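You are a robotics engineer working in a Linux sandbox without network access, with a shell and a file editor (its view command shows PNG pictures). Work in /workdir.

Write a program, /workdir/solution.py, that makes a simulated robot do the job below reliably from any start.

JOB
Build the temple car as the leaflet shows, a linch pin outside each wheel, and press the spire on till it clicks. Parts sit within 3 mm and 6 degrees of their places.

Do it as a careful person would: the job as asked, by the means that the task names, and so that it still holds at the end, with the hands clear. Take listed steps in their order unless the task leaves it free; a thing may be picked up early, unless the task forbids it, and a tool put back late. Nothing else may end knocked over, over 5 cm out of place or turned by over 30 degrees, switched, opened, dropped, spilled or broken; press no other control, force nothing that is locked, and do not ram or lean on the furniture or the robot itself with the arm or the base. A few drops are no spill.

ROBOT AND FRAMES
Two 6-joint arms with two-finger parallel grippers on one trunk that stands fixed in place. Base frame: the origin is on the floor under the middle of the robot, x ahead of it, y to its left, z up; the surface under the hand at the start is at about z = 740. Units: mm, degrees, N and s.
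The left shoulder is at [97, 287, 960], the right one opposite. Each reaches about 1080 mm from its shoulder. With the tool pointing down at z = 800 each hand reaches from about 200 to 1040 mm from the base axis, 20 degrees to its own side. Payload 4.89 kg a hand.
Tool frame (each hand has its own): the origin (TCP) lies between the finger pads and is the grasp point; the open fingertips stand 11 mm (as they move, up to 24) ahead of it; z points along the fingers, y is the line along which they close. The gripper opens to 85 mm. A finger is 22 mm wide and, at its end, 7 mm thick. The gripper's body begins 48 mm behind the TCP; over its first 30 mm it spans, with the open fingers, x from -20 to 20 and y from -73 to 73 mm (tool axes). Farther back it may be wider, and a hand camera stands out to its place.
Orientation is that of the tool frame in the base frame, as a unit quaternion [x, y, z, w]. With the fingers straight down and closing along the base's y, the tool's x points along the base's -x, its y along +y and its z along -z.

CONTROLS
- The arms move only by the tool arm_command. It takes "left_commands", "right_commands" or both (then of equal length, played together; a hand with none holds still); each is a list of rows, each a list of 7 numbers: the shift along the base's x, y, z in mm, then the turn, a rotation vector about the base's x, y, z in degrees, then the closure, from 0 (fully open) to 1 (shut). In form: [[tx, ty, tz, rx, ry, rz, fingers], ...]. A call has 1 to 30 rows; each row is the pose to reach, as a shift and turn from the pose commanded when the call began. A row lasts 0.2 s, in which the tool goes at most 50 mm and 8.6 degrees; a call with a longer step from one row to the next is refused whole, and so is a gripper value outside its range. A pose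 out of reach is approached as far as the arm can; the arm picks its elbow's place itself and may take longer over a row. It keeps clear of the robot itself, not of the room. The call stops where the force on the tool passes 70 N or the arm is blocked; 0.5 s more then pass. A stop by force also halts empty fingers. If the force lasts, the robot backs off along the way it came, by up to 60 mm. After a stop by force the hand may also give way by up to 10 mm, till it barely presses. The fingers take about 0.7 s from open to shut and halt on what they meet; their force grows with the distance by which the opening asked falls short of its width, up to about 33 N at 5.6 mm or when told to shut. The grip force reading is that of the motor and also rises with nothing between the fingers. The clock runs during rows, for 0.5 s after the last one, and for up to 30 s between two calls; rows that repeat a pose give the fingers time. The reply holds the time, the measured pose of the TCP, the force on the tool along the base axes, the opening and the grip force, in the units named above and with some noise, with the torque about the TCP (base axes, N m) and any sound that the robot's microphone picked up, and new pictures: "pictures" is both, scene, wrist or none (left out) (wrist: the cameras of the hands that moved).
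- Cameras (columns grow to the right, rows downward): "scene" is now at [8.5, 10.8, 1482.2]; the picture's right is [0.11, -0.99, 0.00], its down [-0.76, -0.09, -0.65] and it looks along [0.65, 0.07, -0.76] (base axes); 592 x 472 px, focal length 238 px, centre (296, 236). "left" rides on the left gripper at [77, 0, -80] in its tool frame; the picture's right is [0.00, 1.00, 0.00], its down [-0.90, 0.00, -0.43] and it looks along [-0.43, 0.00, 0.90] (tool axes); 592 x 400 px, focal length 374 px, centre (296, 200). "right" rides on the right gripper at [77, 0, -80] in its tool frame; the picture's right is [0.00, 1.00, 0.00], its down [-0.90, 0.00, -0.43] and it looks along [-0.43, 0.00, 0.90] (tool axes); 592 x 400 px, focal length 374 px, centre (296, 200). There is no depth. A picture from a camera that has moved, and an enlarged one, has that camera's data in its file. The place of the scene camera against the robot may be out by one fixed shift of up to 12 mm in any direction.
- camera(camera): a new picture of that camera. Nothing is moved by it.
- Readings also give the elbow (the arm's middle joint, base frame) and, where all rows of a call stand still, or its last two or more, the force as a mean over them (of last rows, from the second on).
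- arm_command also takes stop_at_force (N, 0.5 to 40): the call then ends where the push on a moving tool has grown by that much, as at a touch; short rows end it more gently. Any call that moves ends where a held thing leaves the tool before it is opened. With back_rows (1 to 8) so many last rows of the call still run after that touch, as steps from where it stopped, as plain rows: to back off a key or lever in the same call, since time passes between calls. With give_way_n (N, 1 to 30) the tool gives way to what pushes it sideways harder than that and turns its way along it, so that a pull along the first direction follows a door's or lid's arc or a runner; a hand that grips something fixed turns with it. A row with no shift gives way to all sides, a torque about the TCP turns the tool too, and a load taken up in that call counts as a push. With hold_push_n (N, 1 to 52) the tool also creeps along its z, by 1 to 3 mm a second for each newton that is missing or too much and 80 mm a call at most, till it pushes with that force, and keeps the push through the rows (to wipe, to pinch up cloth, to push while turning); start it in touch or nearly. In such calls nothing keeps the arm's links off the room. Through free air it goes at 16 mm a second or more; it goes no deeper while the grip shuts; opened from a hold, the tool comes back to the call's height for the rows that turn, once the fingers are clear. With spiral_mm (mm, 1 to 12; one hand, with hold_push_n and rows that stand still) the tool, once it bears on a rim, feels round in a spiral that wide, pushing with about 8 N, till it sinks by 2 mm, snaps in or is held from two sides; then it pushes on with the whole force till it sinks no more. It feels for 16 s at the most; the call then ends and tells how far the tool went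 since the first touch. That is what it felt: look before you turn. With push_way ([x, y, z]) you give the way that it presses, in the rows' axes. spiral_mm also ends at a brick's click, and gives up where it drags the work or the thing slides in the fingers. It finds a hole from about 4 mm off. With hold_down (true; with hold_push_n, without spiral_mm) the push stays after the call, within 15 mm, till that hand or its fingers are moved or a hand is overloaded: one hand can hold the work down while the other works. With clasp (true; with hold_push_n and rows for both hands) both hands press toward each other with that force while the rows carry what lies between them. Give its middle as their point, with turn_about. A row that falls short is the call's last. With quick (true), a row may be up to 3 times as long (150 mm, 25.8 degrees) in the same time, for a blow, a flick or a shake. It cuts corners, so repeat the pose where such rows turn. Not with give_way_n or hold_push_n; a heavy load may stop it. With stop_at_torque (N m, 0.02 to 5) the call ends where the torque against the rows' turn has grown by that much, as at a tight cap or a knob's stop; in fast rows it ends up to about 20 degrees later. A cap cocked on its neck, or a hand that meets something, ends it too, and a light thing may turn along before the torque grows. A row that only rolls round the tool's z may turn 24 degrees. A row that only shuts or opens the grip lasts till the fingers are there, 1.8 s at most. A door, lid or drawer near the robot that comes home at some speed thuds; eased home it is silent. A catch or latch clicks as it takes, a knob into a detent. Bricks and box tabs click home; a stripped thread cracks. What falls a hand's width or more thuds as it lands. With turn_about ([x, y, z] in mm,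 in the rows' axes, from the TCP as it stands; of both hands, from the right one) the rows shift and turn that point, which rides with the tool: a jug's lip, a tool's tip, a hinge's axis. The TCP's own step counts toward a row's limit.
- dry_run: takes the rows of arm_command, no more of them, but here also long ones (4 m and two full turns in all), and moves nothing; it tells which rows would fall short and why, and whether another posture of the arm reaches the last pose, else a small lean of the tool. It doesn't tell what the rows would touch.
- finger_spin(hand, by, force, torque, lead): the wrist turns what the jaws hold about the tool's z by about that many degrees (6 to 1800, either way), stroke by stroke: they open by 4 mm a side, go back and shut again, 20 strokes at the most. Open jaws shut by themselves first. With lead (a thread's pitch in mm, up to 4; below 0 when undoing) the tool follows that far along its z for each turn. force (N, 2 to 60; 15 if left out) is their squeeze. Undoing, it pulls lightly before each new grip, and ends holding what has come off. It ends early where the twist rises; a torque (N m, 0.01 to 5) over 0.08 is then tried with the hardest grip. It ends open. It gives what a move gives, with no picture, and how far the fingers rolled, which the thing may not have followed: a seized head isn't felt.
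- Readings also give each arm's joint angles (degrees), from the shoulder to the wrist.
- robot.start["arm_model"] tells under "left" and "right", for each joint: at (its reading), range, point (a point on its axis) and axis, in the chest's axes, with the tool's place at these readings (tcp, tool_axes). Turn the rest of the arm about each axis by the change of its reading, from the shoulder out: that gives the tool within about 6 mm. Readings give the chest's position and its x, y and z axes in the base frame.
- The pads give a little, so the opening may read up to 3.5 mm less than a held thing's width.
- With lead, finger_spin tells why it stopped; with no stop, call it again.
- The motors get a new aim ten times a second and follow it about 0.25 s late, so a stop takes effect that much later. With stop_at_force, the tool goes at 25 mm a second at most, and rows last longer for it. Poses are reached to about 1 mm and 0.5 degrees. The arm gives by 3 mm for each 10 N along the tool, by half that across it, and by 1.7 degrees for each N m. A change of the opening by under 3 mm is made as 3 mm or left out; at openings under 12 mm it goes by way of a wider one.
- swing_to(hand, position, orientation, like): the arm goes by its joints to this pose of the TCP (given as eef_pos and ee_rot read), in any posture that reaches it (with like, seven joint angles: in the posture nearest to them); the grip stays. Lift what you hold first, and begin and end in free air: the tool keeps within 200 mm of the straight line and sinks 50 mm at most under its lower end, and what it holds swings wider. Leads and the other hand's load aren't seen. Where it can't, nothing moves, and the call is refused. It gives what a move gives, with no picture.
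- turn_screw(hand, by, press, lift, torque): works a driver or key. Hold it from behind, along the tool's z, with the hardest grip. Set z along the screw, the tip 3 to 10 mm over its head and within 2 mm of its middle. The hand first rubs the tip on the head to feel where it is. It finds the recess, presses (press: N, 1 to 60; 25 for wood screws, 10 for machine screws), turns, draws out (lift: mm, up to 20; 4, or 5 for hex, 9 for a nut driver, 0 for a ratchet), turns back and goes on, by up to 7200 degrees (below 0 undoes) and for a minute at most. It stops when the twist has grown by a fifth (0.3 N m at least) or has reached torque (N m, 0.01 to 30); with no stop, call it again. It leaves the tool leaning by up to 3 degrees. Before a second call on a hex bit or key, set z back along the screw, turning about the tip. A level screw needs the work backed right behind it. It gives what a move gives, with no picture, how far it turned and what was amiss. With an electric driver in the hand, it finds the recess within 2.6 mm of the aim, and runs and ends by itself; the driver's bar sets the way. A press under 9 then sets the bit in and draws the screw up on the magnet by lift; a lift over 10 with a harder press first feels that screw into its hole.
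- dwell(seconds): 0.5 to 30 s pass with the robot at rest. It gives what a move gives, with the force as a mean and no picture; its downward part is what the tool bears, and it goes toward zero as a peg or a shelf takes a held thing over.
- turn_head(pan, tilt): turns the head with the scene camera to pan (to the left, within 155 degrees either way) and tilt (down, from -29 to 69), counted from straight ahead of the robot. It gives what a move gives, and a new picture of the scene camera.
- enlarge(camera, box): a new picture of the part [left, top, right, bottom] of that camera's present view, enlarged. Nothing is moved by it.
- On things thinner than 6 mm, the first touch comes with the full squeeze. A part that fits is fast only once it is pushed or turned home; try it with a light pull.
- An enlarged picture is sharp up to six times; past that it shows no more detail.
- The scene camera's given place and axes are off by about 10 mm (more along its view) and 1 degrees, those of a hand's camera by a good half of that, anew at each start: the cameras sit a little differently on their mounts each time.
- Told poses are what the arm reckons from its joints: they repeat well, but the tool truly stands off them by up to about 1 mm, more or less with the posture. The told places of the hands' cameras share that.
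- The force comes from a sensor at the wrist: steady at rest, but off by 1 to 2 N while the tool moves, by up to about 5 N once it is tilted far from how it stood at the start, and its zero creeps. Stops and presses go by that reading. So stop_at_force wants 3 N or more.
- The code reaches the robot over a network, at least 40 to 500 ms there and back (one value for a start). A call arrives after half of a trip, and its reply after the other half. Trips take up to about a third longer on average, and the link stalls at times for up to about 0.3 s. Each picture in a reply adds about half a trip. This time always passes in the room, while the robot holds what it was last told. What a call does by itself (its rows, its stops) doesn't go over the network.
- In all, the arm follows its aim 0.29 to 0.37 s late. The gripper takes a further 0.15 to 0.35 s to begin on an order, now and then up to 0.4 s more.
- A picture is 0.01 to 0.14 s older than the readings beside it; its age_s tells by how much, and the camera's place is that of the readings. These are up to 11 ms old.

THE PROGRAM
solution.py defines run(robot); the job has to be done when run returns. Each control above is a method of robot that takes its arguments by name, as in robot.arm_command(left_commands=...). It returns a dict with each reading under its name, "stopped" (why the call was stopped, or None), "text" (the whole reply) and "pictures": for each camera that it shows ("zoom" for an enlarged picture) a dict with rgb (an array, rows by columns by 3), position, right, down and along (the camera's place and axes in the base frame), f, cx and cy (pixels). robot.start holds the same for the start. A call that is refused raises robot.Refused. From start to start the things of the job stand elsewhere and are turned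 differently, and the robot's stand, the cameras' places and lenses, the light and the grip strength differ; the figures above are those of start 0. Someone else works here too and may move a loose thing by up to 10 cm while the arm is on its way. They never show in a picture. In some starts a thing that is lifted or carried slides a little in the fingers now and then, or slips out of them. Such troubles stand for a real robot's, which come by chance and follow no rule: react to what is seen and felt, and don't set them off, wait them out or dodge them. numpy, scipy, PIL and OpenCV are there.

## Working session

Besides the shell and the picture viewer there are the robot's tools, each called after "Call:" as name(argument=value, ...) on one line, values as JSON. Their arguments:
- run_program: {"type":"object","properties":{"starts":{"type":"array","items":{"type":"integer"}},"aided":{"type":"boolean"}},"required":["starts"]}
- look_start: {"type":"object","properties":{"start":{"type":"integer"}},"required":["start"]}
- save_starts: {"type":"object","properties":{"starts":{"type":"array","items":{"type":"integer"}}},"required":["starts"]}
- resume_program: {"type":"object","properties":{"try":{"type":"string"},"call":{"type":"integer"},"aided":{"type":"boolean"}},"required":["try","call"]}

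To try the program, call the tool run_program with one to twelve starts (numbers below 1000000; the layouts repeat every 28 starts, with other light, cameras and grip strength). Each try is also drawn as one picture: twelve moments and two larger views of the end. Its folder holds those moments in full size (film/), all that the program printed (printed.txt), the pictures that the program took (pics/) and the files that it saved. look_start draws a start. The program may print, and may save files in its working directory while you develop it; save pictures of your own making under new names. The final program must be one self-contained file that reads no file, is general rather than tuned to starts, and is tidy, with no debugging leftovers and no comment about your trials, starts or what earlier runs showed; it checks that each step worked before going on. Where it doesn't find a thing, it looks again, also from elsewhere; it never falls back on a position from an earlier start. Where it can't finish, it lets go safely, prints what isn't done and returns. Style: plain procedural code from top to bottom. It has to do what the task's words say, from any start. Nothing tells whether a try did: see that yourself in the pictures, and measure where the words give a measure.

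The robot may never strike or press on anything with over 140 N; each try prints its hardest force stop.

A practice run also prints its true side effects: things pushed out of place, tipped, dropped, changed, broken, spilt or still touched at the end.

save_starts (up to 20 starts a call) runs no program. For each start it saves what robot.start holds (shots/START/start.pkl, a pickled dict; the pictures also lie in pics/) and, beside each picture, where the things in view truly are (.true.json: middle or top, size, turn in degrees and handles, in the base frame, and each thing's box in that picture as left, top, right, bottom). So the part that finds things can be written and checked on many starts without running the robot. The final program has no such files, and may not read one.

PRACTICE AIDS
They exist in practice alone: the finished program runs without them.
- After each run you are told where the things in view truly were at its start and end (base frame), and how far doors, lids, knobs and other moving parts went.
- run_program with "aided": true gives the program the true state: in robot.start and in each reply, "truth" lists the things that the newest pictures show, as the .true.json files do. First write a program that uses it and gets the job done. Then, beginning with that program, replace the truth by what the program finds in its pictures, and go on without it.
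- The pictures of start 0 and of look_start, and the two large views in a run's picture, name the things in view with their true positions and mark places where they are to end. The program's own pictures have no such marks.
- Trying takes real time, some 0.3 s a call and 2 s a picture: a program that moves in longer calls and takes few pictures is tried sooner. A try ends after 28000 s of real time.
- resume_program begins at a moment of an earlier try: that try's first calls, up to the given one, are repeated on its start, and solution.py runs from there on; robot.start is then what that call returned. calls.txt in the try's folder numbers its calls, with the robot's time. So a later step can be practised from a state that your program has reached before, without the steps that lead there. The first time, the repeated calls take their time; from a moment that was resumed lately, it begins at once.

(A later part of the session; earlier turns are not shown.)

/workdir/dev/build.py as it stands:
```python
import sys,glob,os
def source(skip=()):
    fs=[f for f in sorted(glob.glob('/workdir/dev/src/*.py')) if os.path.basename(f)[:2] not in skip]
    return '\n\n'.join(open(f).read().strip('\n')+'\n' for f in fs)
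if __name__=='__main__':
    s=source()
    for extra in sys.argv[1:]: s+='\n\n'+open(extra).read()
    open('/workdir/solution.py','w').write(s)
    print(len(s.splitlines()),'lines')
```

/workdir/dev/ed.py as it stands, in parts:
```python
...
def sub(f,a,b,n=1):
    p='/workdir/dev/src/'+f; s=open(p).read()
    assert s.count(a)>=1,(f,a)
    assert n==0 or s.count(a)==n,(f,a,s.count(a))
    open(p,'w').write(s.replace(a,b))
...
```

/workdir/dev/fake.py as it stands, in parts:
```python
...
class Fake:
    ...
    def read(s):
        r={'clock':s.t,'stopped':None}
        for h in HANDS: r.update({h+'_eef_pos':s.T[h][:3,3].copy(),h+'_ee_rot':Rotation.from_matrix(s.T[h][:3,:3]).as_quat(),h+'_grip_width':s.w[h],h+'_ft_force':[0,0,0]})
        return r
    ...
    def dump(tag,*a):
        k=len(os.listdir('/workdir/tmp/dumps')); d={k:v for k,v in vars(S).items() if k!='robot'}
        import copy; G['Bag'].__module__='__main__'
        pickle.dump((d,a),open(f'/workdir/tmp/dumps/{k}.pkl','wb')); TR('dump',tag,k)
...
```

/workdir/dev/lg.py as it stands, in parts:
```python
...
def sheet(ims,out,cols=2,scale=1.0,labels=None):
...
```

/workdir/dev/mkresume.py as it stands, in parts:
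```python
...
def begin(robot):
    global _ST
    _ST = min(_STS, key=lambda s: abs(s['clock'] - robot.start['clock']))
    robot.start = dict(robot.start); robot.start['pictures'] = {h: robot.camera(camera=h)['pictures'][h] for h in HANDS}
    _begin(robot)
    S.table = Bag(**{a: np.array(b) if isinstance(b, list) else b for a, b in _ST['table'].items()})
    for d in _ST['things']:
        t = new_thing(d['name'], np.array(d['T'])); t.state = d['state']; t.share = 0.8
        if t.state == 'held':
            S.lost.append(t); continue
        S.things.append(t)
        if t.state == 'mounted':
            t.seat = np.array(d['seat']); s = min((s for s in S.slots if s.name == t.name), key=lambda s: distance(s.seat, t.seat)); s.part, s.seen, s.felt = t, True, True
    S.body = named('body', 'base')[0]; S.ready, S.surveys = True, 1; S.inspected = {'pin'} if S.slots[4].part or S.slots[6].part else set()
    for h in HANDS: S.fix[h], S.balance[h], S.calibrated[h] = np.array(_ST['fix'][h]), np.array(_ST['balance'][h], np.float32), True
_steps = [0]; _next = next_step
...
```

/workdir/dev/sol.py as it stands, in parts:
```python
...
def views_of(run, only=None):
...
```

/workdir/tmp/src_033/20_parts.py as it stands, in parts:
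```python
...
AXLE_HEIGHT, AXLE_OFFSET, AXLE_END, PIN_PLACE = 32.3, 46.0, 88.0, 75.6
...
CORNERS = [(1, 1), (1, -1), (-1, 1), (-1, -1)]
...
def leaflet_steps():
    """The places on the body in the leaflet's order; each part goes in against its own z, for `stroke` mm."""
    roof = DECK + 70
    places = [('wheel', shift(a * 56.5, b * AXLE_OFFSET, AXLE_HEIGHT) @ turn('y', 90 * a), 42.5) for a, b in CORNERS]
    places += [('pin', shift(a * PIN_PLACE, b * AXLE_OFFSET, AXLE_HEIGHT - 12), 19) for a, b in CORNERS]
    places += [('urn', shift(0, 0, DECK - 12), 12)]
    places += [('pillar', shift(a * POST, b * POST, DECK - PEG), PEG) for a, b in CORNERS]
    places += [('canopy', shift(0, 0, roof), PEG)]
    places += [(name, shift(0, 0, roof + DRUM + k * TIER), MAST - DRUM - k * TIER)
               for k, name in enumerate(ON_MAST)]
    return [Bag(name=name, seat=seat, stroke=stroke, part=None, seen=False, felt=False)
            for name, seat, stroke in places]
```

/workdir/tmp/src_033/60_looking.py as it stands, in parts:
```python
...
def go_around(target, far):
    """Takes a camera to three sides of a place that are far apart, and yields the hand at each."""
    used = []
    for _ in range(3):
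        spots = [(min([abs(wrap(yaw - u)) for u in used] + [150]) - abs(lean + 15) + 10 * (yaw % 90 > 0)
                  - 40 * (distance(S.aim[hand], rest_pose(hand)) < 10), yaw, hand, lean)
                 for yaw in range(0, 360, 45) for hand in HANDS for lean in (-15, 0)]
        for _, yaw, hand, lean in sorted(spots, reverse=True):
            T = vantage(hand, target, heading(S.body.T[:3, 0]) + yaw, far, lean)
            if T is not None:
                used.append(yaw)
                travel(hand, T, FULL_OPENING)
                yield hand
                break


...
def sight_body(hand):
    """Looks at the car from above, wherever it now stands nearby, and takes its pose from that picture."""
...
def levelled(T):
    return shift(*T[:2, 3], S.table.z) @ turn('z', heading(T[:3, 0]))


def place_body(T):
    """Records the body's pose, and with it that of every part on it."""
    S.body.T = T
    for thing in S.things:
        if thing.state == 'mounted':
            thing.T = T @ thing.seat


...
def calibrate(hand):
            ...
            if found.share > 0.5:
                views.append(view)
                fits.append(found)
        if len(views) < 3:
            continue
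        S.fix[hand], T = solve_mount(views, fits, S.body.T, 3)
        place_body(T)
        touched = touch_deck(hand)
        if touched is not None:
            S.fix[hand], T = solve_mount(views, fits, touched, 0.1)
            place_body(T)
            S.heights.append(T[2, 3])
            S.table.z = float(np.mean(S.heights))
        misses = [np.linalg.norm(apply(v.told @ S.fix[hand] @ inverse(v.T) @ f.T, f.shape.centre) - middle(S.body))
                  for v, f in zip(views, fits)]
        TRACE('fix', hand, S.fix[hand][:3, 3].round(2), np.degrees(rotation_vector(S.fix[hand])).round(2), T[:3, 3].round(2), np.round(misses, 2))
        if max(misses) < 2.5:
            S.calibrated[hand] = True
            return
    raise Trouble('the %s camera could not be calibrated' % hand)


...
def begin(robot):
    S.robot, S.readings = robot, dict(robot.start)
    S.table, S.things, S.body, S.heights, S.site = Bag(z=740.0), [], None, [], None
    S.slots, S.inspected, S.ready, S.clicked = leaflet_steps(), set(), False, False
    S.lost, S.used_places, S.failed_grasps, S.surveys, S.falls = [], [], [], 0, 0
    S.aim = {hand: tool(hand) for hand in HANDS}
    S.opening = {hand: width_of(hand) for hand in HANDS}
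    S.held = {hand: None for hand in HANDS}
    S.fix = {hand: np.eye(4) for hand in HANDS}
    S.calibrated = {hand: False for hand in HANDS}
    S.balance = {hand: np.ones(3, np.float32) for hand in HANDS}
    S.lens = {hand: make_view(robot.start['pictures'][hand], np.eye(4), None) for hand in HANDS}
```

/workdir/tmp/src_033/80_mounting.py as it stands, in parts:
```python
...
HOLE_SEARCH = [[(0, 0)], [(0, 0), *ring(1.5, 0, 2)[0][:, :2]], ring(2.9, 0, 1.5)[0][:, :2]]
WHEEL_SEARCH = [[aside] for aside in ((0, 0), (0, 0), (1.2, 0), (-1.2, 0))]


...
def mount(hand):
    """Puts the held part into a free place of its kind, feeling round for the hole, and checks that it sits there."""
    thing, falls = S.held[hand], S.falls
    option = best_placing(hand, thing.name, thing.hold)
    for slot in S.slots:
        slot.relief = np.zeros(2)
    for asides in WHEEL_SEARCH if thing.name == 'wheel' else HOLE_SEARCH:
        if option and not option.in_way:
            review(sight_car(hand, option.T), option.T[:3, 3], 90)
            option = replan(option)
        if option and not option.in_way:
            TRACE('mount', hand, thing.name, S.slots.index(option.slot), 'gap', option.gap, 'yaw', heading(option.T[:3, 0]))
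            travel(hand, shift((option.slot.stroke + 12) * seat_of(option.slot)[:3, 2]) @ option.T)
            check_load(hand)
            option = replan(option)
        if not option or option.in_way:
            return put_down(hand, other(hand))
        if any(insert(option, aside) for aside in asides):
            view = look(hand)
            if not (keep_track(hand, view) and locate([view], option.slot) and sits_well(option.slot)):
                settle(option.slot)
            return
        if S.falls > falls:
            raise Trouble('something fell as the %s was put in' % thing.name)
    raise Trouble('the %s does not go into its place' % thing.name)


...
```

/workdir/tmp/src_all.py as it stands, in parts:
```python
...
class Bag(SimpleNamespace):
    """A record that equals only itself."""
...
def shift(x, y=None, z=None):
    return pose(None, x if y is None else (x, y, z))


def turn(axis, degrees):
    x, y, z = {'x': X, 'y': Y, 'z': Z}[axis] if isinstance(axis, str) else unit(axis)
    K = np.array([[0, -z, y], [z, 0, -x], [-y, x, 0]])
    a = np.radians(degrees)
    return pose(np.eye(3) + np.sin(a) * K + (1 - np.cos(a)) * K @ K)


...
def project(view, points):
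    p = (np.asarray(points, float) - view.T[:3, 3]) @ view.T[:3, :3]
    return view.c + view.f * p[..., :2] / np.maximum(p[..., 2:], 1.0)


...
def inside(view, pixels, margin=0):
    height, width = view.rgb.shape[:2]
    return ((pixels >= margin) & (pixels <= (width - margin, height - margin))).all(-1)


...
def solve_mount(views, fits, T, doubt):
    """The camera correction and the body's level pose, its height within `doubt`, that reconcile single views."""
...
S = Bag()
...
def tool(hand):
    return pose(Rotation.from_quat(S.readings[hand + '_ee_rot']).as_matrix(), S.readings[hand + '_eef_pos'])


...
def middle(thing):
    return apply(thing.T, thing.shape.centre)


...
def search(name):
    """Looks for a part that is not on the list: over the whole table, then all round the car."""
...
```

```bash
cd /workdir/dev; export OMP_NUM_THREADS=1; cat > /tmp/a.py <<'EOF'
from sol import *
import glob,re,os
np.set_printoptions(precision=1,suppress=True,linewidth=200)
rows=[]
for d in sorted(glob.glob('/workdir/runs/03[0124]_*')):
    run=os.path.basename(d); L=open(d+'/log.txt').read().splitlines()
    H={}
    for l in L:
        m=re.search(r' fix (\w+) \[.*?\] \[.*?\] \[(.*?)\]',l)
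        if m: H[m.group(1)]=float(m.group(2).split()[2])
    st=[(int(re.search(r' v(\d+)',l).group(1)),l) for l in L if 'wheel stage' in l]
    ins={int(re.search(r' v(\d+)',l).group(1)):l for l in L if 'insert wheel' in l}
    V=views_of(run,[k for k,_ in st])
    for k,l in st:
        v=V[k]
        if not v.truth: continue
        w=[t for t in v.things if t.state=='held'][0]; b=[t for t in v.things if t.name=='body'][0]
        wp=(v.tool@w.hold)[:3,3]
        tw=[t for t in v.truth if t['name']=='car wheel' and np.linalg.norm(np.array(t['centre'])-wp)<8]
        tb=[t for t in v.truth if t['name']=='car body']
        if not tw or not tb: continue
        ew=np.array(tw[0]['centre'])-wp; eb=np.array(tb[0]['centre'])-middle(b)
        e=(ew-eb); eb_=e@b.T[:3,:3]
        out=float(re.search(r'out (\S+)',ins[k]).group(1)); aside=re.search(r'wheel \((.*?)\)',ins[k]).group(1)
        rows.append((run,k,v.hand,H[v.hand],v.table['z'],eb_[1],eb_[2],out,aside,ew[2]))
import pickle; pickle.dump(rows,open('/tmp/rows.pkl','wb'))
ok=np.array([r[3:8]+r[9:] for r in rows if r[7]<5]); print(len(ok),'ok: y mean/std',ok[:,2].mean(),ok[:,2].std(),'z',ok[:,3].mean(),ok[:,3].std())
print('z hist ok',np.histogram(ok[:,3],np.arange(-3,3.1,.5))[0]); print('y hist ok',np.histogram(ok[:,2],np.arange(-3,3.1,.5))[0])
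al=np.array([r[3:8]+r[9:] for r in rows if not r[0].startswith('034')])
print('corr z err vs own height - table', np.corrcoef(al[:,0]-al[:,1],al[:,3])[0,1], np.polyfit(al[:,0]-al[:,1],al[:,3],1))
print('corr z err vs table', np.corrcoef(al[:,1],al[:,3])[0,1], np.polyfit(al[:,1],al[:,3],1))
for r in rows:
    if r[7]>5: print(r[0],r[1],r[2],'H %.1f table %.1f  dy %.1f dz %.1f out %.0f'%r[3:8],r[8])
EOF
python3 - < /tmp/a.py
```

```text
152 ok: y mean/std 0.044430186971724024 0.48035523332017344 z -0.6059909994036318 0.6718262969972747
z hist ok [ 0  3  3 18 38 84  4  0  0  0  0  0]
y hist ok [ 0  0  0  1 22 45 57 26  1  0  0  0]
corr z err vs own height - table -0.4118898292106603 [-0.9 -0.6]
corr z err vs table 0.15594628902682683 [   0.5 -348. ]
030_start113 44 right H 739.8 table 740.0  dy 0.3 dz -5.2 out 27 0, 0
030_start113 46 right H 739.8 table 740.0  dy 0.3 dz -0.2 out 39 0, 0
030_start117 45 left H 739.9 table 739.8  dy -0.2 dz -0.9 out 30 0, 0
030_start117 47 left H 739.9 table 739.8  dy -0.3 dz -0.7 out 33 1.2, 0
030_start120 30 right H 739.2 table 739.5  dy 0.5 dz -0.7 out 27 0, 0
030_start96 28 right H 740.3 table 739.9  dy 0.2 dz -0.8 out 38 0, 0
030_start96 30 right H 740.3 table 739.9  dy -0.5 dz -1.1 out 39 0, 0
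032_start169 29 left H 740.9 table 739.6  dy -0.4 dz -1.4 out 36 0, 0
032_start169 31 left H 740.9 table 739.6  dy 0.1 dz -2.0 out 37 0, 0
032_start169 33 left H 740.9 table 739.6  dy 1.0 dz -1.4 out 41 1.2, 0
034_start15 36 right H 741.3 table 738.9  dy -0.2 dz -3.0 out 39 0, 0
034_start15 38 right H 741.3 table 738.9  dy 0.4 dz -2.2 out 40 0, 0
034_start15 46 right H 741.3 table 738.9  dy -0.2 dz -2.6 out 41 0, 0
034_start15 48 right H 741.3 table 738.9  dy -0.0 dz -2.7 out 41 0, 0
034_start15 50 right H 741.3 table 738.9  dy -0.5 dz -2.2 out 39 1.2, 0
034_start15 52 right H 741.3 table 738.9  dy -0.4 dz -2.5 out 41 -1.2, 0
034_start15 59 right H 741.3 table 738.9  dy 0.3 dz -2.3 out 40 0, 0
034_start15 61 right H 741.3 table 738.9  dy 0.8 dz -2.7 out 40 0, 0
034_start15 63 right H 741.3 table 738.9  dy 0.5 dz -2.2 out 32 1.2, 0
034_start15 65 right H 741.3 table 738.9  dy -0.0 dz -3.0 out 41 -1.2, 0
034_start15 82 right H 741.3 table 738.9  dy -0.7 dz -2.9 out 40 0, 0
034_start15 84 right H 741.3 table 738.9  dy -0.1 dz -2.3 out 39 0, 0
034_start15 92 right H 741.3 table 738.9  dy 0.5 dz -2.3 out 38 0, 0
034_start15 94 right H 741.3 table 738.9  dy -0.2 dz -2.7 out 40 0, 0
034_start15 96 right H 741.3 table 738.9  dy 0.0 dz -3.2 out 39 1.2, 0
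034_start15 98 right H 741.3 table 738.9  dy 0.6 dz -3.0 out 42 -1.2, 0
034_start15 105 right H 741.3 table 738.9  dy -0.4 dz -2.9 out 40 0, 0
034_start15 107 right H 741.3 table 738.9  dy 0.0 dz -2.5 out 41 0, 0
034_start15 115 right H 741.3 table 738.9  dy 0.6 dz -2.3 out 41 0, 0
034_start15 117 right H 741.3 table 738.9  dy 0.0 dz -2.4 out 38 0, 0
034_start15 119 right H 741.3 table 738.9  dy -0.3 dz -3.0 out 39 1.2, 0
034_start15 121 right H 741.3 table 738.9  dy 0.1 dz -3.1 out 41 -1.2, 0
034_start15 128 right H 741.3 table 738.9  dy -0.1 dz -3.0 out 40 0, 0
034_start15 130 right H 741.3 table 738.9  dy 0.4 dz -2.2 out 40 0, 0
034_start15 132 right H 741.3 table 738.9  dy 0.8 dz -3.3 out 39 1.2, 0
034_start15 134 right H 741.3 table 738.9  dy 0.5 dz -2.9 out 41 -1.2, 0
034_start15 141 right H 741.3 table 738.9  dy -0.1 dz -2.3 out 39 0, 0
034_start15 143 right H 741.3 table 738.9  dy -0.4 dz -3.0 out 41 0, 0
034_start15 151 right H 741.3 table 738.9  dy 0.6 dz -3.1 out 40 0, 0
034_start15 153 right H 741.3 table 738.9  dy 0.1 dz -2.8 out 41 0, 0
034_start15 155 right H 741.3 table 738.9  dy -0.0 dz -2.8 out 39 1.2, 0
034_start15 157 right H 741.3 table 738.9  dy 0.6 dz -2.4 out 41 -1.2, 0
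034_start15 164 right H 741.3 table 738.9  dy 0.2 dz -2.7 out 41 0, 0
034_start15 166 right H 741.3 table 738.9  dy 0.4 dz -3.3 out 38 0, 0
034_start15 168 right H 741.3 table 738.9  dy 0.8 dz -3.0 out 40 1.2, 0
034_start15 170 right H 741.3 table 738.9  dy 0.3 dz -2.9 out 41 -1.2, 0
034_start15 177 right H 741.3 table 738.9  dy 0.1 dz -2.9 out 39 0, 0
034_start15 179 right H 741.3 table 738.9  dy 0.3 dz -2.4 out 41 0, 0
034_start15 181 right H 741.3 table 738.9  dy 0.3 dz -2.5 out 39 1.2, 0
034_start15 189 right H 741.3 table 738.9  dy 0.4 dz -3.0 out 41 0, 0
034_start15 191 right H 741.3 table 738.9  dy 0.2 dz -2.9 out 41 0, 0
034_start15 193 right H 741.3 table 738.9  dy -0.1 dz -2.5 out 29 1.2, 0
034_start15 195 right H 741.3 table 738.9  dy 0.3 dz -2.4 out 41 -1.2, 0
034_start15 202 right H 741.3 table 738.9  dy -0.7 dz -3.3 out 37 0, 0
034_start15 204 right H 741.3 table 738.9  dy -0.4 dz -2.5 out 29 0, 0
034_start15 211 right H 741.3 table 738.9  dy -0.0 dz -3.4 out 41 0, 0
034_start15 213 right H 741.3 table 738.9  dy 1.0 dz -3.2 out 39 0, 0
034_start15 215 right H 741.3 table 738.9  dy 1.4 dz -2.6 out 36 1.2, 0
034_start15 217 right H 741.3 table 738.9  dy 0.3 dz -3.1 out 42 -1.2, 0
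034_start15 224 right H 741.3 table 738.9  dy 0.3 dz -3.3 out 38 0, 0
034_start15 226 right H 741.3 table 738.9  dy 0.0 dz -3.0 out 41 0, 0
```

```bash
cd /workdir/dev; export OMP_NUM_THREADS=1; cat > /tmp/e.py <<'EOF'
from ed import *
sub('20_parts.py',"""    places = [('wheel', shift(a * 56.5, b * AXLE_OFFSET, AXLE_HEIGHT) @ turn('y', 90 * a), 42.5) for a, b in CORNERS]
""","""    places = [('wheel', shift(a * 56.5, b * AXLE_OFFSET, AXLE_HEIGHT) @ turn('z', 90 + 90 * a) @ turn('y', -90), 42.5)
              for a, b in CORNERS]
""")
sub('80_mounting.py',"""WHEEL_SEARCH = [[aside] for aside in ((0, 0), (0, 0), (1.2, 0), (-1.2, 0))]
""","""WHEEL_SEARCH = [[(rise, 0)] for rise in (0.4, 1.3, 0.4, 2.5, -0.9)]
""")
sub('80_mounting.py',"""        slot.relief = np.zeros(2)
""","""        slot.relief = np.array([S.heights[hand] - S.table.z if slot.name == 'wheel' else 0, 0])
""")
sub('60_looking.py',"""    for _ in range(3):
        sight_body(hand)
        first =""","""    for last in (False, False, False, True):
        sight_body(hand)
        first =""")
sub('60_looking.py',"""        if touched is not None:
            S.fix[hand], T = solve_mount(views, fits, touched, 0.1)
            place_body(T)
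            S.heights.append(T[2, 3])
            S.table.z = float(np.mean(S.heights))
""","""        if touched is None and not last:
            continue
        S.fix[hand], T = solve_mount(views, fits, levelled(T) if touched is None else touched, 0.1)
        place_body(T)
        S.heights[hand] = T[2, 3]
        S.table.z = float(np.mean(list(S.heights.values())))
""")
sub('60_looking.py',"Bag(z=740.0), [], None, [], None","Bag(z=740.0), [], None, {}, None")
EOF
python3 - < /tmp/e.py; sed -i "s/S.fix\[h\], S.balance\[h\], S.calibrated\[h\] = /S.heights[h] = S.table.z; &/" mkresume.py; grep -n "heights" fake.py mkresume.py sol.py | cut -c1-160
W=170 ./lf.sh 034_start24 | grep -n -E "pin|TROUBLE" | head -40; grep -E "pin" ../runs/034_start24/log.txt | grep -E "\[ ?6[345][0-9]" | cut -c1-150 | head -20
```

```text
mkresume.py:29:    for h in HANDS: S.heights[h] = S.table.z; S.fix[h], S.balance[h], S.calibrated[h] = np.array(_ST['fix'][h]), np.array(_ST['balance'][h], np.f
46: 363.0 c138 v51 pick right pin [ 628.4 -184. 745.6] give gap 21.92 open 15.8 yaw -144.13 slant 0.0
47: 372.3 c142 v52 load right right pin share 0.82 60 moved [-0.23 -0.03 0.55] [ 0. 0.1 -0.05] w 4.8
49: 379.6 c144 v53 load right right pin share 0.86 65 moved [-0.24 -0.14 0.48] [-0. 0.14 0.66] w 4.8
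50: 392.9 c151 v55 load left left pin share 0.89 61 moved [-0.12 -0.42 0.29] [ 0.68 -0.21 0.05] w 12.0
51: 404.1 c154 v56 mount left pin 4 gap 3.43 yaw 110.71
52: 408.8 c156 v57 load left left pin share 0.98 42 moved [ 0.05 0.15 -0.08] [0.1 0.03 0. ] w 12.0
53: 413.1 c157 v57 insert pin (0, 0) out 0.06 at [ 0.14 -0.66] F [-0.1 0.2 -0.5]
54: 417.2 c160 v58 seated pin 4 share 0.94 n 34 score 1.78 at [-0.43 0.66 -1.66] tilt 1.2
55: 427.5 c162 v59 pick left pin [655.6 339.1 745.6] give gap 40.0 open 15.8 yaw -114.83 slant 0.0
56: 436.4 c166 v60 load left left pin share 0.84 64 moved [-0.17 0.2 0.31] [ 0. 0.22 -1.04] w 4.8
58: 441.1 c168 v61 load left left pin share 0.89 64 moved [-0.23 -0.05 0.15] [-0. -1.03 0.21] w 4.8
59: 446.2 c170 v62 load left right pin share 0.79 29 moved [-1.42 0.16 -1.26] [ 0. 0.96 -0.24] w 4.8
60: 455.8 c175 v63 load right right pin share 0.95 56 moved [-0.75 0.15 0.19] [-0.72 0.2 0.03] w 12.0
61: 471.4 c179 v64 mount right pin 7 gap 4.07 yaw -69.03
62: 476.1 c181 v65 load right right pin share 0.58 36 moved [ 0.09 -0.04 -0.15] [-0.01 0.24 -0. ] w 12.0
63: 480.4 c182 v65 insert pin (0, 0) out 0.15 at [ 0.17 -0.48] F [ 0.8 0.1 -0.4]
64: 484.5 c185 v66 seated pin 7 share 0.86 n 35 score 1.78 at [ 0.41 -0.91 -2.82] tilt 1.4
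65: 491.1 c187 v67 pick right pin [ 855.6 -473.8 745.6] give gap 9.36 open 15.8 yaw -33.24 slant 0.0
66: 500.4 c191 v68 load right right pin share 0.69 62 moved [-0.62 -0.17 -0.6 ] [-0. -0.23 0.09] w 4.8
68: 512.4 c194 v69 load right right pin share 0.83 60 moved [-0.32 -0.08 0.54] [-0. -0.04 0.76] w 4.8
69: 525.9 c201 v71 load left left pin share 0.88 57 moved [-0.07 -0.21 0.02] [ 0.29 -0.34 0.03] w 12.0
70: 536.9 c204 v72 mount left pin 5 gap 2.63 yaw 110.66
71: 541.8 c206 v73 load left left pin share 0.96 46 moved [-0.02 0.06 0.06] [0.06 0.23 0. ] w 12.0
72: 546.2 c207 v73 insert pin (0, 0) out -0.01 at [ 0.39 -0.29] F [ 0.8 -0.1 -0.8]
73: 550.2 c210 v74 seated pin 5 share 0.97 n 34 score 1.82 at [-0.45 0.51 -1.06] tilt 1.1
74: 550.2 c210 v74 move aside pin [645. 99. 746.] 0
75: 550.2 c210 v74 TROUBLE the pin cannot be got at where it lies 
77: 580.8 c212 v75 move aside pin [645. 99. 746.] 0
78: 580.8 c212 v75 TROUBLE the pin cannot be got at where it lies 
80: 612.5 c214 v76 move aside pin [645. 99. 746.] 0
81: 612.5 c214 v76 TROUBLE the pin cannot be got at where it lies 
83: 644.2 c216 v77 move aside pin [645. 99. 746.] 0
84: 644.2 c216 v77 TROUBLE the pin cannot be got at where it lies 
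86: 675.9 c218 v78 move aside pin [645. 99. 746.] 0
87: 675.9 c218 v78 TROUBLE the pin cannot be got at where it lies 
89: 707.6 c220 v79 move aside pin [645. 99. 746.] 0
90: 707.6 c220 v79 TROUBLE the pin cannot be got at where it lies 
92: 739.3 c222 v80 move aside pin [645. 99. 746.] 0
93: 739.3 c222 v80 TROUBLE the pin cannot be got at where it lies 
95: 771.0 c224 v81 move aside pin [645. 99. 746.] 0
 105.5 c44 v21 pin rack 1.0 [ 653. -381.  750.] score 2642 for 4550 of 5866 share 0.35 194
 105.5 c44 v21 pin 0.0 [655. 339. 746.] score 300 for 547 of 713 share 0.96 167
 105.5 c44 v21 pin -1.0 [654. 325. 757.] score 168 for 127 of 485 share 0.32 95
 105.5 c44 v21 pin 0.0 [645.  99. 746.] score 105 for 125 of 136 share 0.53 140
  pin [655. 339. 746.] tilt 90 0.96 
  pin [645.  99. 746.] tilt 90 0.53
 427.5 c162 v59 confirm pin [655.6 339.1 745.6] moved [ 0.2  0.4 -0. ] agree 0.89 share 0.99 91
 427.5 c162 v59 pick left pin [655.6 339.1 745.6] give gap 40.0 open 15.8 yaw -114.83 slant 0.0
 550.2 c210 v74 move aside pin [645.  99. 746.] 0
 580.8 c212 v75 move aside pin [645.  99. 746.] 0
 612.5 c214 v76 move aside pin [645.  99. 746.] 0
 644.2 c216 v77 move aside pin [645.  99. 746.] 0
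 675.9 c218 v78 move aside pin [645.  99. 746.] 0
 707.6 c220 v79 move aside pin [645.  99. 746.] 0
 739.3 c222 v80 move aside pin [645.  99. 746.] 0
 771.0 c224 v81 move aside pin [645.  99. 746.] 0
 802.7 c226 v82 move aside pin [645.  99. 746.] 0
```

```bash
cd /workdir/dev; export OMP_NUM_THREADS=1; cat > /tmp/a.py <<'EOF'
from sol import *
np.set_printoptions(precision=1,suppress=True,linewidth=200)
ims=[]
for run,P in (('034_start24',(645,99,746)),('034_start15',(755,95,746))):
    V=views_of(run); c=[]
    for i,v in enumerate(V):
        if v.hand=='scene': continue
        px=project(v,np.array(P,float)); d=np.linalg.norm(v.T[:3,3]-P)
        if inside(v,px,30) and (P-v.T[:3,3])@v.T[:3,2]>0: c.append((v.f/d,i,px))
    print(run,[(i,round(s,1)) for s,i,_ in c][:40])
    seen=[]
    for s,i,px in sorted(c,key=lambda a:-a[0]):
        v=V[i]
        if any(np.linalg.norm(v.T[:3,3]-e)<60 for e in seen): continue
        seen.append(v.T[:3,3]); h=int(45*s); x,y=px.astype(int)
        im=np.pad(v.rgb,((h,h),(h,h),(0,0)))[y:y+2*h,x:x+2*h]; ims.append(cv2.resize(im,(330,330),interpolation=cv2.INTER_CUBIC))
        print(i,v.T[:3,3],[ (t['name'],t['centre'],t['yaw'],t['tilt'],t['foot_top_z']) for t in v.truth or [] if np.linalg.norm(np.array(t['centre'])-P)<40])
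        if len(seen)==4: break
sheet(ims,'/workdir/tmp/v.png',4,1,list(range(len(ims))))
EOF
python3 - < /tmp/a.py
```

```text
034_start24 [(5, np.float64(0.9)), (9, np.float64(0.9)), (14, np.float64(0.8)), (16, np.float64(0.9)), (24, np.float64(0.9)), (37, np.float64(1.0)), (45, np.float64(1.0)), (49, np.float64(1.0)), (50, np.float64(1.0)), (64, np.float64(1.0))]
37 [ 736.  -113.5 1018.1] []
49 [ 661.4 -208.2  966.9] [('linch pin', [646.0, 100.0, 748.0], 94.0, 67, [734.0, 761.0])]
50 [ 864.5 -122.6  966.8] [('linch pin', [646.0, 100.0, 748.0], 94.0, 67, [734.0, 761.0])]
16 [ 606.    56.  1138.7] [('linch pin', [646.0, 100.0, 748.0], 94.0, 67, [734.0, 761.0])]
034_start15 [(1, np.float64(1.0)), (5, np.float64(1.0)), (6, np.float64(1.0)), (7, np.float64(1.1)), (8, np.float64(1.1)), (9, np.float64(1.1)), (13, np.float64(1.0)), (14, np.float64(0.8)), (16, np.float64(0.9)), (22, np.float64(1.2)), (30, np.float64(1.1)), (35, np.float64(1.1)), (37, np.float64(1.1)), (39, np.float64(1.1)), (45, np.float64(1.1)), (47, np.float64(1.1)), (49, np.float64(1.1)), (51, np.float64(1.1)), (55, np.float64(1.0)), (58, np.float64(1.1)), (60, np.float64(1.1)), (62, np.float64(1.1)), (64, np.float64(1.1)), (68, np.float64(1.0)), (72, np.float64(3.6)), (73, np.float64(1.9)), (74, np.float64(1.2)), (77, np.float64(3.8)), (78, np.float64(1.9)), (81, np.float64(1.1)), (83, np.float64(1.1)), (85, np.float64(1.1)), (91, np.float64(1.1)), (93, np.float64(1.1)), (95, np.float64(1.1)), (97, np.float64(1.1)), (101, np.float64(1.0)), (104, np.float64(1.1)), (106, np.float64(1.1)), (108, np.float64(1.1))]
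284 [654.5 273.  923.9] [('linch pin', [763.0, 91.0, 749.0], 78.0, 105, [738.0, 761.0])]
290 [705.  109.4 888.1] []
285 [654.7 230.5 881.5] [('linch pin', [763.0, 91.0, 749.0], 78.0, 105, [738.0, 761.0])]
236 [718.3 213.3 950.8] [('linch pin', [763.0, 91.0, 749.0], 78.0, 105, [738.0, 761.0])]
```

View /workdir/tmp/v.png

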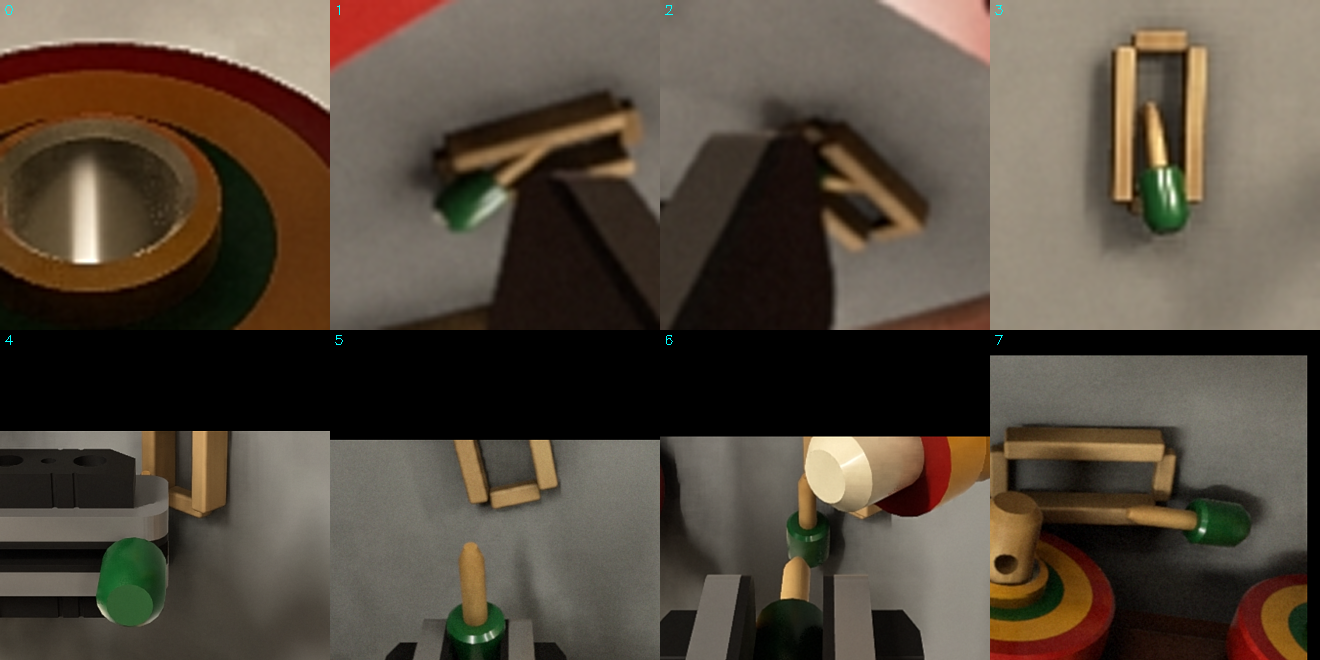

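```bash
cd /workdir/dev; cat > /tmp/a.py <<'EOF'
import glob,re,os,numpy as np,collections
rows=[]
for d in sorted(glob.glob('/workdir/runs/03[0124]_*')+glob.glob('/workdir/runs/028_*')):
    L=open(d+'/log.txt').read().splitlines()
    for i,l in enumerate(L):
        m=re.search(r' (v\d+) pick (\w+) ([a-z ]+) \[(.*?)\]',l)
        if not m: continue
        P=np.array(m.group(4).split(),float); sh=None
        for k in range(i-1,max(0,i-40),-1):
            c=re.search(r' (v\d+) confirm ([a-z ]+) \[(.*?)\].*agree (\S+) share (\S+) (\d+)',L[k])
            if c and c.group(1)==m.group(1) and c.group(2)==m.group(3) and np.linalg.norm(np.array(c.group(3).split(),float)-P)<1: sh=float(c.group(5)); break
        nxt=[x for x in L[i+1:i+6] if 'TROUBLE' in x or ' load ' in x][:1]
        bad=bool(nxt) and 'TROUBLE' in nxt[0]
        rows.append((m.group(3),sh,bad,os.path.basename(d),m.group(1),nxt[0][-60:] if bad else '',P))
by=collections.defaultdict(list)
for r in rows:
    if r[1] is not None: by[r[0]].append(r[1])
for n,s in by.items(): print(n,len(s),np.percentile(s,[0,2,5,10,50]).round(2))
print('no confirm',sum(r[1] is None for r in rows),len(rows))
for r in rows:
    if r[2] and 'slipped' not in r[5] or (r[1] or 1)<0.55: print(r[0],r[1],r[3],r[4],r[5],r[6])
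EOF
python3 - < /tmp/a.py
```

```text
pin 306 [0.72 0.81 0.86 0.88 0.98]
wheel 245 [0.75 0.86 0.87 0.88 0.93]
urn 61 [0.51 0.6  0.61 0.63 0.78]
pillar 213 [0.58 0.71 0.76 0.79 0.88]
canopy 52 [0.81 0.91 0.92 0.93 0.96]
green tier 58 [0.25 0.27 0.29 0.62 0.9 ]
red tier 55 [0.86 0.87 0.87 0.9  0.94]
yellow tier 50 [0.84 0.84 0.85 0.85 0.86]
spire 71 [0.79 0.8  0.8  0.82 0.88]
no confirm 12 1123
urn 0.51 028_start90 v104  [ 924.6 -200.3  765.6]
red tier 0.99 028_start90 v144 c425 v144 TROUBLE the fingers shut to 32 mm on the red tier  [799.5 321.  752.1]
pin 0.9 028_start93 v89 g left the tool; the commanded pose is now the measured one  [864.3 140.3 745.8]
pillar 0.91 030_start114 v104 g left the tool; the commanded pose is now the measured one  [630.  280.1 787. ]
pillar 0.94 030_start114 v129 g left the tool; the commanded pose is now the measured one  [606.  -26.1 748. ]
canopy 0.93 030_start117 v193 .5 c528 v193 TROUBLE the fingers shut to 0 mm on the canopy  [925.5 315.1 795. ]
green tier 0.28 030_start121 v144 UBLE the fingers met something on the way to the green tier  [ 617.9 -261.1  751.6]
green tier 0.3 030_start121 v146 UBLE the fingers met something on the way to the green tier  [ 618.4 -260.7  751.6]
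green tier 0.27 030_start121 v148 UBLE the fingers met something on the way to the green tier  [ 618.5 -260.   751.6]
green tier 0.29 030_start121 v150 UBLE the fingers met something on the way to the green tier  [ 618.7 -259.2  751.6]
green tier 0.25 030_start121 v152 UBLE the fingers met something on the way to the green tier  [ 617.6 -258.9  751.6]
green tier 0.29 030_start121 v154 UBLE the fingers met something on the way to the green tier  [ 621.3 -259.1  751.6]
red tier 0.96 030_start121 v161 g left the tool; the commanded pose is now the measured one  [640.8 430.4 751.7]
urn 0.75 031_start122 v23  159.7 c53 v23 TROUBLE the fingers shut to 24 mm on the urn  [714.4 123.7 765.3]
pin 0.98 031_start123 v54 g left the tool; the commanded pose is now the measured one  [637.3 379.1 745.9]
canopy 0.94 031_start123 v122 g left the tool; the commanded pose is now the measured one  [835.6 305.5 795.2]
pin 1.0 031_start124 v72 g left the tool; the commanded pose is now the measured one  [687.1  20.3 745.8]
yellow tier 0.86 031_start124 v159 g left the tool; the commanded pose is now the measured one  [ 659.5 -453.3  751.9]
red tier 0.93 031_start141 v148 g left the tool; the commanded pose is now the measured one  [553.2 478.8 751.9]
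wheel 0.98 031_start142 v30 g left the tool; the commanded pose is now the measured one  [ 636.  -233.1  768.7]
spire 0.87 031_start142 v151 g left the tool; the commanded pose is now the measured one  [ 802.  -407.8  752.7]
pin None 031_start146 v111 g left the tool; the commanded pose is now the measured one  [823.8 -41.6 745.5]
spire 0.9 032_start148 v146 .7 c414 v146 TROUBLE the fingers shut to 14 mm on the spire  [ 764.7 -497.8  752.6]
green tier 0.88 032_start149 v144 g left the tool; the commanded pose is now the measured one  [ 607.3 -380.   752.1]
red tier 0.94 032_start149 v152 g left the tool; the commanded pose is now the measured one  [641.9 431.  752.1]
urn 0.68 032_start150 v23 g left the tool; the commanded pose is now the measured one  [715.  123.1 765.5]
pin 0.97 032_start151 v49 g left the tool; the commanded pose is now the measured one  [636.5 379.3 745.5]
pin 1.0 032_start151 v77 g left the tool; the commanded pose is now the measured one  [729.4 221.  745.5]
pin 0.99 032_start151 v92 g left the tool; the commanded pose is now the measured one  [881.1 100.3 745.5]
pin 0.86 032_start153 v46  339.8 c123 v46 TROUBLE the fingers shut to 0 mm on the pin  [ 794.5 -402.7  745.7]
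pin 0.98 032_start174 v93 g left the tool; the commanded pose is now the measured one  [821.  198.8 745. ]
```

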